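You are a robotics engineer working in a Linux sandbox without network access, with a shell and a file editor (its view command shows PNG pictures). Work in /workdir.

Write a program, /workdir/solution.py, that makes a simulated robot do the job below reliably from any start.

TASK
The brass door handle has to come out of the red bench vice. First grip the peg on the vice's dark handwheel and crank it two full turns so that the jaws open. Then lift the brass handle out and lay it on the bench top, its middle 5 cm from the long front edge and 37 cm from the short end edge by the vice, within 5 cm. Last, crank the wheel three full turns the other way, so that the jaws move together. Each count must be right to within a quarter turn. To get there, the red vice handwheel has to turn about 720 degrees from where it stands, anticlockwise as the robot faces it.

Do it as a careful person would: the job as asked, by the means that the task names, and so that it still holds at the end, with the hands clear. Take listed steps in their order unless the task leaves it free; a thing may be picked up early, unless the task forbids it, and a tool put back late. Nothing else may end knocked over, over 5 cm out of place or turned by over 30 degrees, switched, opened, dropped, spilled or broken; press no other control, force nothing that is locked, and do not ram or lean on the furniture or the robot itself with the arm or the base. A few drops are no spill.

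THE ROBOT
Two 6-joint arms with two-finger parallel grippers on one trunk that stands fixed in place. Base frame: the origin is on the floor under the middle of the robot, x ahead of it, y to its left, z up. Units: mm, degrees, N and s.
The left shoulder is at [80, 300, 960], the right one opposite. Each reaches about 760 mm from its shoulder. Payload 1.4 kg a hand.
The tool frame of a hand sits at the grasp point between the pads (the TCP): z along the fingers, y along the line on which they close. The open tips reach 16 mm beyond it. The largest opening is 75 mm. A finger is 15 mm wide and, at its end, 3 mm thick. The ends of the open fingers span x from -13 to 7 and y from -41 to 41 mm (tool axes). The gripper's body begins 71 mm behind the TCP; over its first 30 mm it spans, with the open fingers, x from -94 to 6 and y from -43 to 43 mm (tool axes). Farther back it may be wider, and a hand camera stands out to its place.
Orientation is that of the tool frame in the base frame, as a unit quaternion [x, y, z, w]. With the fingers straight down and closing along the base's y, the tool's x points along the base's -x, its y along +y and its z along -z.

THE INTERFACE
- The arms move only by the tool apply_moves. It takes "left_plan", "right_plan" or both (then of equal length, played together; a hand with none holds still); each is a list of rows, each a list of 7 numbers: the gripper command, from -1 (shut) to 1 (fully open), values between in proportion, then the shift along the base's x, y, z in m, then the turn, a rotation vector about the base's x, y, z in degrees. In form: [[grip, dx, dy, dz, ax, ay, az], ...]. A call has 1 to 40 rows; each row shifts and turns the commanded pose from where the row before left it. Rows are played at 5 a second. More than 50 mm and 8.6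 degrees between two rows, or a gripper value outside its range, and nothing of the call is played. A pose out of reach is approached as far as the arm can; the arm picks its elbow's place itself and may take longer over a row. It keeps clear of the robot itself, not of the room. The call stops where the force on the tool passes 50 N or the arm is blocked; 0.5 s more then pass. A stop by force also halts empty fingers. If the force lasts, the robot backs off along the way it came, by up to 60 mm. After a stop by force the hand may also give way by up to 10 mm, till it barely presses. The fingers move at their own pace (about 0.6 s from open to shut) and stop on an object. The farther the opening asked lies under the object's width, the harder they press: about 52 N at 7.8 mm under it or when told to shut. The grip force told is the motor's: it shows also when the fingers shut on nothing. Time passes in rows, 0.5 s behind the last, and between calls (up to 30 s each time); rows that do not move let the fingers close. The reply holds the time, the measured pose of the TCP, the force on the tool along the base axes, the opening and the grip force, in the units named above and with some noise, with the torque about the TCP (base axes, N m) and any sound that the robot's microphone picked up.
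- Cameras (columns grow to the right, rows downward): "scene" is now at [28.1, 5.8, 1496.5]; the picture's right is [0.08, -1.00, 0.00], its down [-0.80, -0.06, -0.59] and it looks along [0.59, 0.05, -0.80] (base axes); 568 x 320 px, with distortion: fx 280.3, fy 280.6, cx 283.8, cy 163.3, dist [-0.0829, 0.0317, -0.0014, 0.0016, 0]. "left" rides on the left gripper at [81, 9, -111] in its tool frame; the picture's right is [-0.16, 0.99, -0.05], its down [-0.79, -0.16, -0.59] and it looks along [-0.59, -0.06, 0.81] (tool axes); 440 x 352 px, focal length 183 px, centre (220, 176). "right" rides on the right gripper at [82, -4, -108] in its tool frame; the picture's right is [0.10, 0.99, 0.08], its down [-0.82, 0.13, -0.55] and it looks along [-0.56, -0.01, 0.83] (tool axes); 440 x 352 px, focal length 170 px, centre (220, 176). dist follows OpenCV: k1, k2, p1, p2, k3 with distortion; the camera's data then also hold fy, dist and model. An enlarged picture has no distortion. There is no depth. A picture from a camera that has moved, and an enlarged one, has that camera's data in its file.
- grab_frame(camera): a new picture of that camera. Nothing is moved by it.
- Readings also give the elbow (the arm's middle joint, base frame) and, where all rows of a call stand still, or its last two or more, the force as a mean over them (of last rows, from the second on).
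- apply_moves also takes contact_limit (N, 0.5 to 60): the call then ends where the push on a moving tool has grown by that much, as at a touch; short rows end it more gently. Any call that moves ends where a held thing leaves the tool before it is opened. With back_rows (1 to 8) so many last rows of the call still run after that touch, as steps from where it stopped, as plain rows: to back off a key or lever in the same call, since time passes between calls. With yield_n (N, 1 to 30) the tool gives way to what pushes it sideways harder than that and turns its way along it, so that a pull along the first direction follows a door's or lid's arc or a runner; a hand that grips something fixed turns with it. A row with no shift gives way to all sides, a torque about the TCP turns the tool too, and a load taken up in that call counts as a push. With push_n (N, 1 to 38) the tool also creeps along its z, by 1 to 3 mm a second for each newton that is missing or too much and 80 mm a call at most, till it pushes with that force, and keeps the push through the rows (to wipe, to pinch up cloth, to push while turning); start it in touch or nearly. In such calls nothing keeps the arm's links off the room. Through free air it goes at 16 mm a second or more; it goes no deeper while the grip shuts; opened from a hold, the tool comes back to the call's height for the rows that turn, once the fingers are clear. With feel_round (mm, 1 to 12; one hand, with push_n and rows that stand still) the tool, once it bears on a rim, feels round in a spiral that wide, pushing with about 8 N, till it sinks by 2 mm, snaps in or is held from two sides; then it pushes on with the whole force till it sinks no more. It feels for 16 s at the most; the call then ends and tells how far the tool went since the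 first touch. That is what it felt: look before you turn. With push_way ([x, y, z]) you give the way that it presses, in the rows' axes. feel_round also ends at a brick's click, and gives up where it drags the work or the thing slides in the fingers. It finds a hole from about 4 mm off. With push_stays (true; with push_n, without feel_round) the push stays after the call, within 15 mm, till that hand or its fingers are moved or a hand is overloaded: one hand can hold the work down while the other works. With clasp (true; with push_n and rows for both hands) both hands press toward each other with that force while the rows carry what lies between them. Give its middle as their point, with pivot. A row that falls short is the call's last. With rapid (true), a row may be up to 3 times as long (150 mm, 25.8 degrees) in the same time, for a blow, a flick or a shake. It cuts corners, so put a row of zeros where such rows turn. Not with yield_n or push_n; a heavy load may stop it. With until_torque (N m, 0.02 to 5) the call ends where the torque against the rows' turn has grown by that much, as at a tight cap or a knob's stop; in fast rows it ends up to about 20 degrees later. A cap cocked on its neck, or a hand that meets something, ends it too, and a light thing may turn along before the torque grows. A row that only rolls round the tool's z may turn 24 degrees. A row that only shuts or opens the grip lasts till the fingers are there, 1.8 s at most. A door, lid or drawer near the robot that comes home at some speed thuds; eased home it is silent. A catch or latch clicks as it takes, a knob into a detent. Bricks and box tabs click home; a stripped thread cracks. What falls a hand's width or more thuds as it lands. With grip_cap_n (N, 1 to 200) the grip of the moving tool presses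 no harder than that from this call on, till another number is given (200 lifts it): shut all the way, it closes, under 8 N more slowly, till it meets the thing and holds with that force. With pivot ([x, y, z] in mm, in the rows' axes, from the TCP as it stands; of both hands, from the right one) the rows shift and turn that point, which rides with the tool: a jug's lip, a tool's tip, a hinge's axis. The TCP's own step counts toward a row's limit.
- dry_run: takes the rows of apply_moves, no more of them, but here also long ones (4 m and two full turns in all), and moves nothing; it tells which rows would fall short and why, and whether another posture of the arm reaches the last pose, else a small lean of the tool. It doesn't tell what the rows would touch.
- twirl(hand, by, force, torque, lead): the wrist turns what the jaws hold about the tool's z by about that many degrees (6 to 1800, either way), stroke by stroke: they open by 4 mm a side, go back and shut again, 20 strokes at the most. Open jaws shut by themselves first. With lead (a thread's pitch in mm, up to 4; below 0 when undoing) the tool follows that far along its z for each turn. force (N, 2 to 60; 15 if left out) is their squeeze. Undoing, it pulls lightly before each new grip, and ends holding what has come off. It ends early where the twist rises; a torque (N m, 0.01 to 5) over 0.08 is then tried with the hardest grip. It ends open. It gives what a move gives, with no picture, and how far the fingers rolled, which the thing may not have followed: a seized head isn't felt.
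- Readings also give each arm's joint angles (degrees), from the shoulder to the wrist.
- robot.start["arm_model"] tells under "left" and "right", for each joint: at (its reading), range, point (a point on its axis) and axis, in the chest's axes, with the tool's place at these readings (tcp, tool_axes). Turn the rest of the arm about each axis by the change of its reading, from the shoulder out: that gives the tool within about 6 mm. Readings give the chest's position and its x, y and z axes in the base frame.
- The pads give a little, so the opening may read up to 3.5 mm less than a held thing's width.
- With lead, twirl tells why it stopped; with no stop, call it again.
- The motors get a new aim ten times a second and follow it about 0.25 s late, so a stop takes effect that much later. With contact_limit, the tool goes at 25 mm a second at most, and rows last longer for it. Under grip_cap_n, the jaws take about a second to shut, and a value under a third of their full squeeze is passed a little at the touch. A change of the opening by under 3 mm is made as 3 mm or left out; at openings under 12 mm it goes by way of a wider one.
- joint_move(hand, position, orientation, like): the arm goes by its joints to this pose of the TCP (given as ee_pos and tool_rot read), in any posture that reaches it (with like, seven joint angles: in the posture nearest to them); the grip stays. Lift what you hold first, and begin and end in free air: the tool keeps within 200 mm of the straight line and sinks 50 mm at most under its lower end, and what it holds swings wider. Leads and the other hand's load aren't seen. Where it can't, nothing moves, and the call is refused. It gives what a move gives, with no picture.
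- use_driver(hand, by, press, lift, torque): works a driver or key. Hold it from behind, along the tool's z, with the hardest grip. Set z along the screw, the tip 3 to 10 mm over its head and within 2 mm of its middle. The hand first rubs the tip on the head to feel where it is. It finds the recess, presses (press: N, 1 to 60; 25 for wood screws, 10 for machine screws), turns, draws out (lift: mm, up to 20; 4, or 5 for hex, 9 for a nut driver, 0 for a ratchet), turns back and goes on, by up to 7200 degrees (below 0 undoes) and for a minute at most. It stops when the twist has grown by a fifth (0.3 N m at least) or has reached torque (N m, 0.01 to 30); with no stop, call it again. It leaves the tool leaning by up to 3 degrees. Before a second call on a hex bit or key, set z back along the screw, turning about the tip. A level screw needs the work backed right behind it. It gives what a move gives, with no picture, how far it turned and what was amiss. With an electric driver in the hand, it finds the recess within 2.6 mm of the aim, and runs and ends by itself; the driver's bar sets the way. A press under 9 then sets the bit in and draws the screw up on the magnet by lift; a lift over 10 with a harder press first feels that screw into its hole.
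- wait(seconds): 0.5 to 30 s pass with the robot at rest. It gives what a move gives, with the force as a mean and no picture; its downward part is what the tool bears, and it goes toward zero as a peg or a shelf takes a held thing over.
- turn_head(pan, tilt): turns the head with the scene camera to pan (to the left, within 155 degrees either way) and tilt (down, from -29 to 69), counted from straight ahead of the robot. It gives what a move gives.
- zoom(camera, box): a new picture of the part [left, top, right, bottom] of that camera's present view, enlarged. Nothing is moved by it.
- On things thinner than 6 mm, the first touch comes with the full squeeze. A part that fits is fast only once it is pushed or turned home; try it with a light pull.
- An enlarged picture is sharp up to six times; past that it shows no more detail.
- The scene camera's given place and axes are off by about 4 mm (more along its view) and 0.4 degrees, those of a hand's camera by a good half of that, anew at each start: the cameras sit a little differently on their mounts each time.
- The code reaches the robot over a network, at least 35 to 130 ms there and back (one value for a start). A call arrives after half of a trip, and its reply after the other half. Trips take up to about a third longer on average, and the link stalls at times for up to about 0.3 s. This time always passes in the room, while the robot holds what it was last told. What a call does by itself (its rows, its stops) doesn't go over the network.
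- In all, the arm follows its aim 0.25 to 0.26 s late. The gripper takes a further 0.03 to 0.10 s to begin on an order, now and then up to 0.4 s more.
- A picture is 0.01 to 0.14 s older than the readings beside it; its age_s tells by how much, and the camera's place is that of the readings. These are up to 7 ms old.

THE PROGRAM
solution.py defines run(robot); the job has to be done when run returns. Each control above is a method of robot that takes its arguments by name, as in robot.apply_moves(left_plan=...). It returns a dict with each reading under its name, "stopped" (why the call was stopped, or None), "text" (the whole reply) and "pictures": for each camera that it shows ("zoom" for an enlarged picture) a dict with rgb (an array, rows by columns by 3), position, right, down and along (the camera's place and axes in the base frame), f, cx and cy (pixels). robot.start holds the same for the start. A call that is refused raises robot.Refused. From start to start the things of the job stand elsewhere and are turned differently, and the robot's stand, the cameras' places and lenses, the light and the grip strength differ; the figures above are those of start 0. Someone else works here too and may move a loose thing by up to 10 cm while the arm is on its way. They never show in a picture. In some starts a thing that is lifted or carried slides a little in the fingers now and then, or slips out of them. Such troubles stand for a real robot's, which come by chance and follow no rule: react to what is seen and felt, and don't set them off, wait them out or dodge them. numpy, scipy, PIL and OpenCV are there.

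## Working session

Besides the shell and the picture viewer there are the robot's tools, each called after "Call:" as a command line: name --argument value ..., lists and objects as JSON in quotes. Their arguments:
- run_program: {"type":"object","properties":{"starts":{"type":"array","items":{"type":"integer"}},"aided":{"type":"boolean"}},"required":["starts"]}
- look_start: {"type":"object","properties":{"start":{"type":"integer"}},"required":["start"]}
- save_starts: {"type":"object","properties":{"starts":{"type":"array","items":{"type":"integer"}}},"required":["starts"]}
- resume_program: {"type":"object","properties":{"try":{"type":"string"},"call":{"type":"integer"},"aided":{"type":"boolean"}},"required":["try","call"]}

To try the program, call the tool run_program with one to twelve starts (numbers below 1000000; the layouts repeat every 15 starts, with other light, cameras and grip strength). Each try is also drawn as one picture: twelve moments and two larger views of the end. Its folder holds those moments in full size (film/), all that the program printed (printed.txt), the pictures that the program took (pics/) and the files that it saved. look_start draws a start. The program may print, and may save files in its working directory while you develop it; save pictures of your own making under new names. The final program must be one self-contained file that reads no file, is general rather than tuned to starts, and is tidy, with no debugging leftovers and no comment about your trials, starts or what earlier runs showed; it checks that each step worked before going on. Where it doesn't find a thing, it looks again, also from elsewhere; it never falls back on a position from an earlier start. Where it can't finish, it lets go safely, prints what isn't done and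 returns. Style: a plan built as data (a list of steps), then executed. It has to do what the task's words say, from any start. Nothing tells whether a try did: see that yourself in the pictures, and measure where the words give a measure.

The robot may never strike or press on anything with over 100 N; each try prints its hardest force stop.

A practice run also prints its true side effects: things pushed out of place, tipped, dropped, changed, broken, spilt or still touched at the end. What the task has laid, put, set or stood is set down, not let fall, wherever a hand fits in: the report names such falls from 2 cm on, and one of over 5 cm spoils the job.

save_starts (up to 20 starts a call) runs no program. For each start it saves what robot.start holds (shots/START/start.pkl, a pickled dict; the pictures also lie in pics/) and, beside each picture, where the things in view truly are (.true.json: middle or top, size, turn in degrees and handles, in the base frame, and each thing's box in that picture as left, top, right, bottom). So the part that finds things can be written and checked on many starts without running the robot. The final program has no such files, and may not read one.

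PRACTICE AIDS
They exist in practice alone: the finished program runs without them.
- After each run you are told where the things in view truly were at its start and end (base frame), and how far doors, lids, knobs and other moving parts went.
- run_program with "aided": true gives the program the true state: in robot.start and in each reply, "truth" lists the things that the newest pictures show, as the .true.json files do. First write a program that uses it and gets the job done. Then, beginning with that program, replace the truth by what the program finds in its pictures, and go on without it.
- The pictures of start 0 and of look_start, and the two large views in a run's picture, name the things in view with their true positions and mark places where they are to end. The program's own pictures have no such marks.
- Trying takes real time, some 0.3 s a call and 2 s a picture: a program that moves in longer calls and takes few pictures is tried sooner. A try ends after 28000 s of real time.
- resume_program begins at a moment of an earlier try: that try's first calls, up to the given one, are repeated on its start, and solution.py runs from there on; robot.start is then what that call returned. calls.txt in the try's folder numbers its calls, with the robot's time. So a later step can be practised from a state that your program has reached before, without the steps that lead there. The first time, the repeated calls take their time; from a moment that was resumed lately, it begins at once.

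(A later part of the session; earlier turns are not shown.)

View /workdir/runs/042_start4021/film.png

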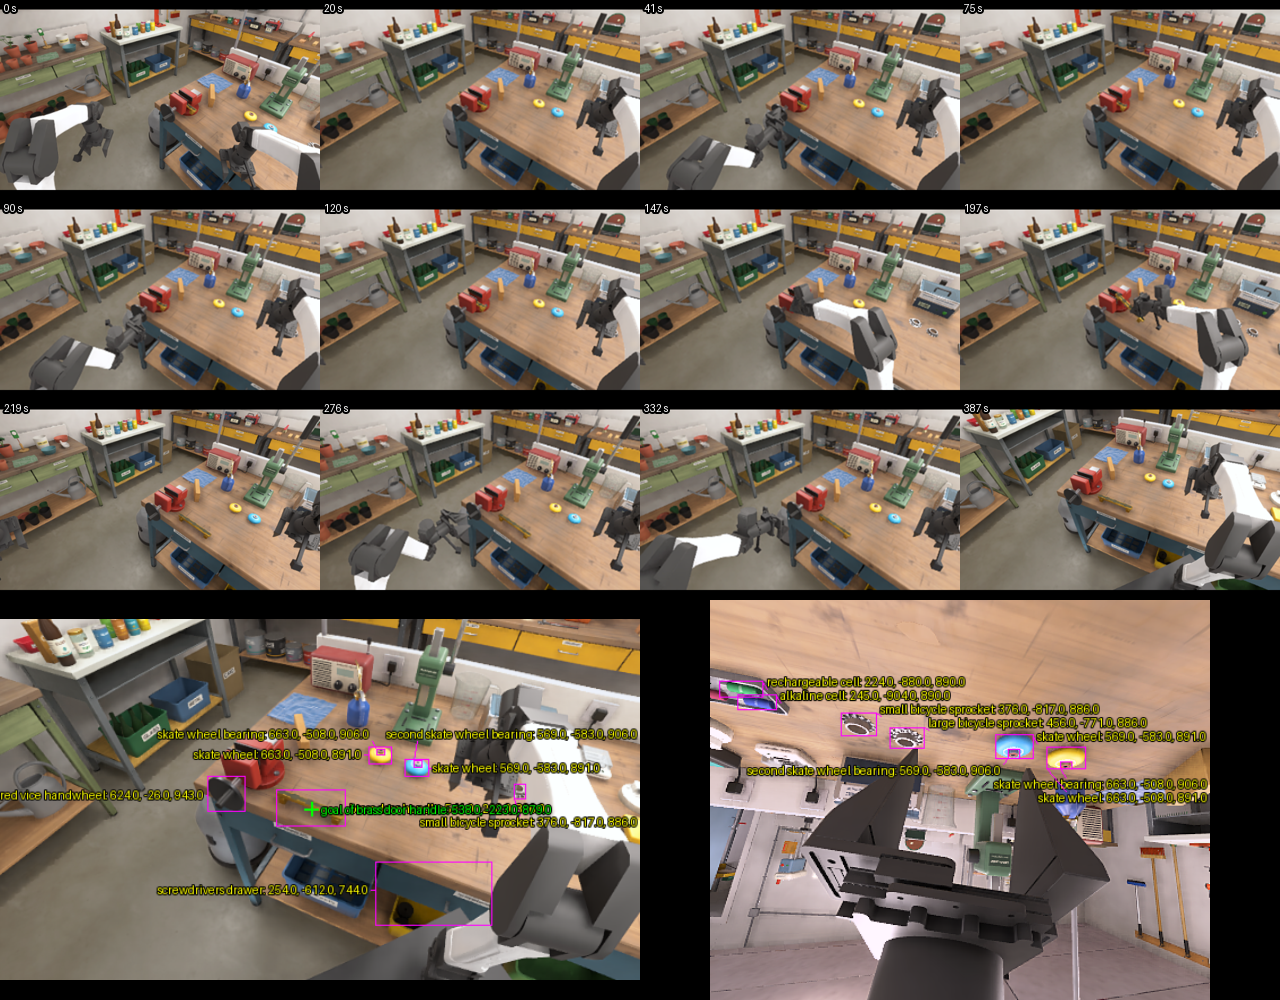

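View /workdir/dev/final_views.png

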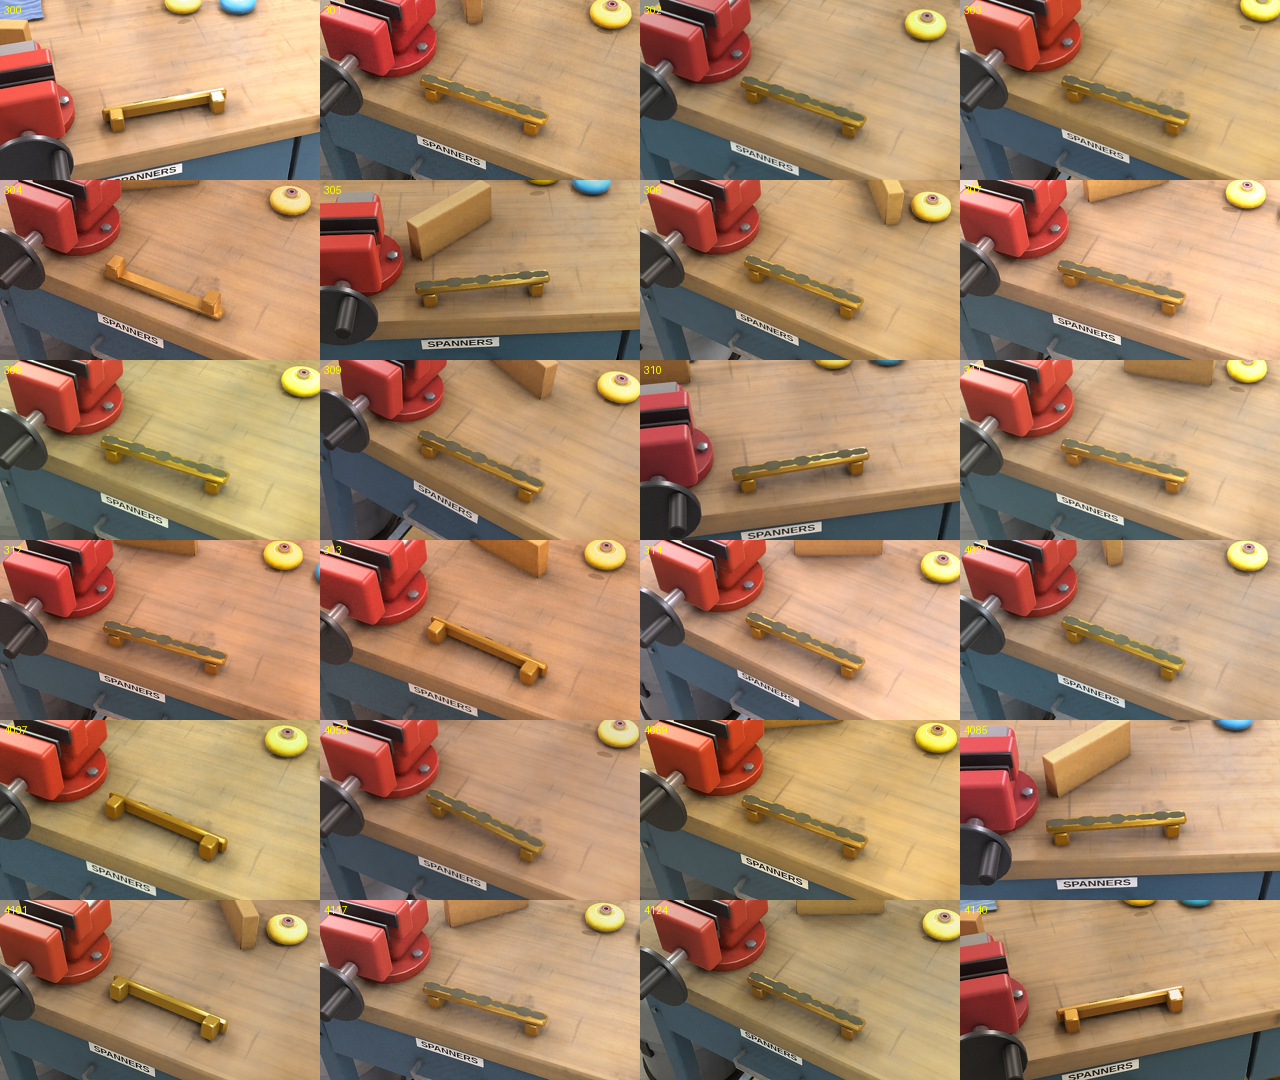

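View /workdir/runs/042_start4101/film.png

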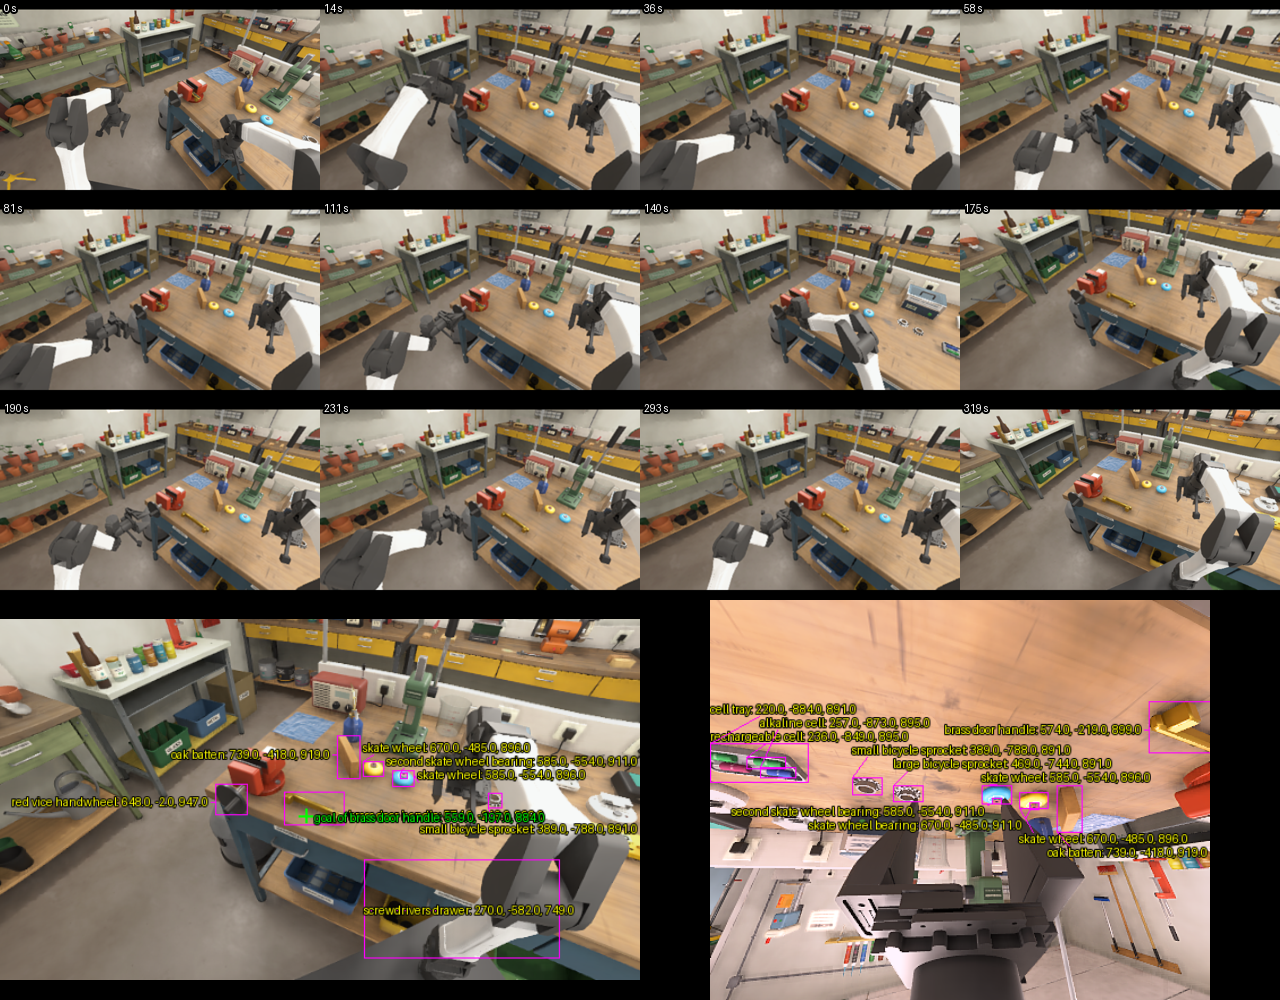

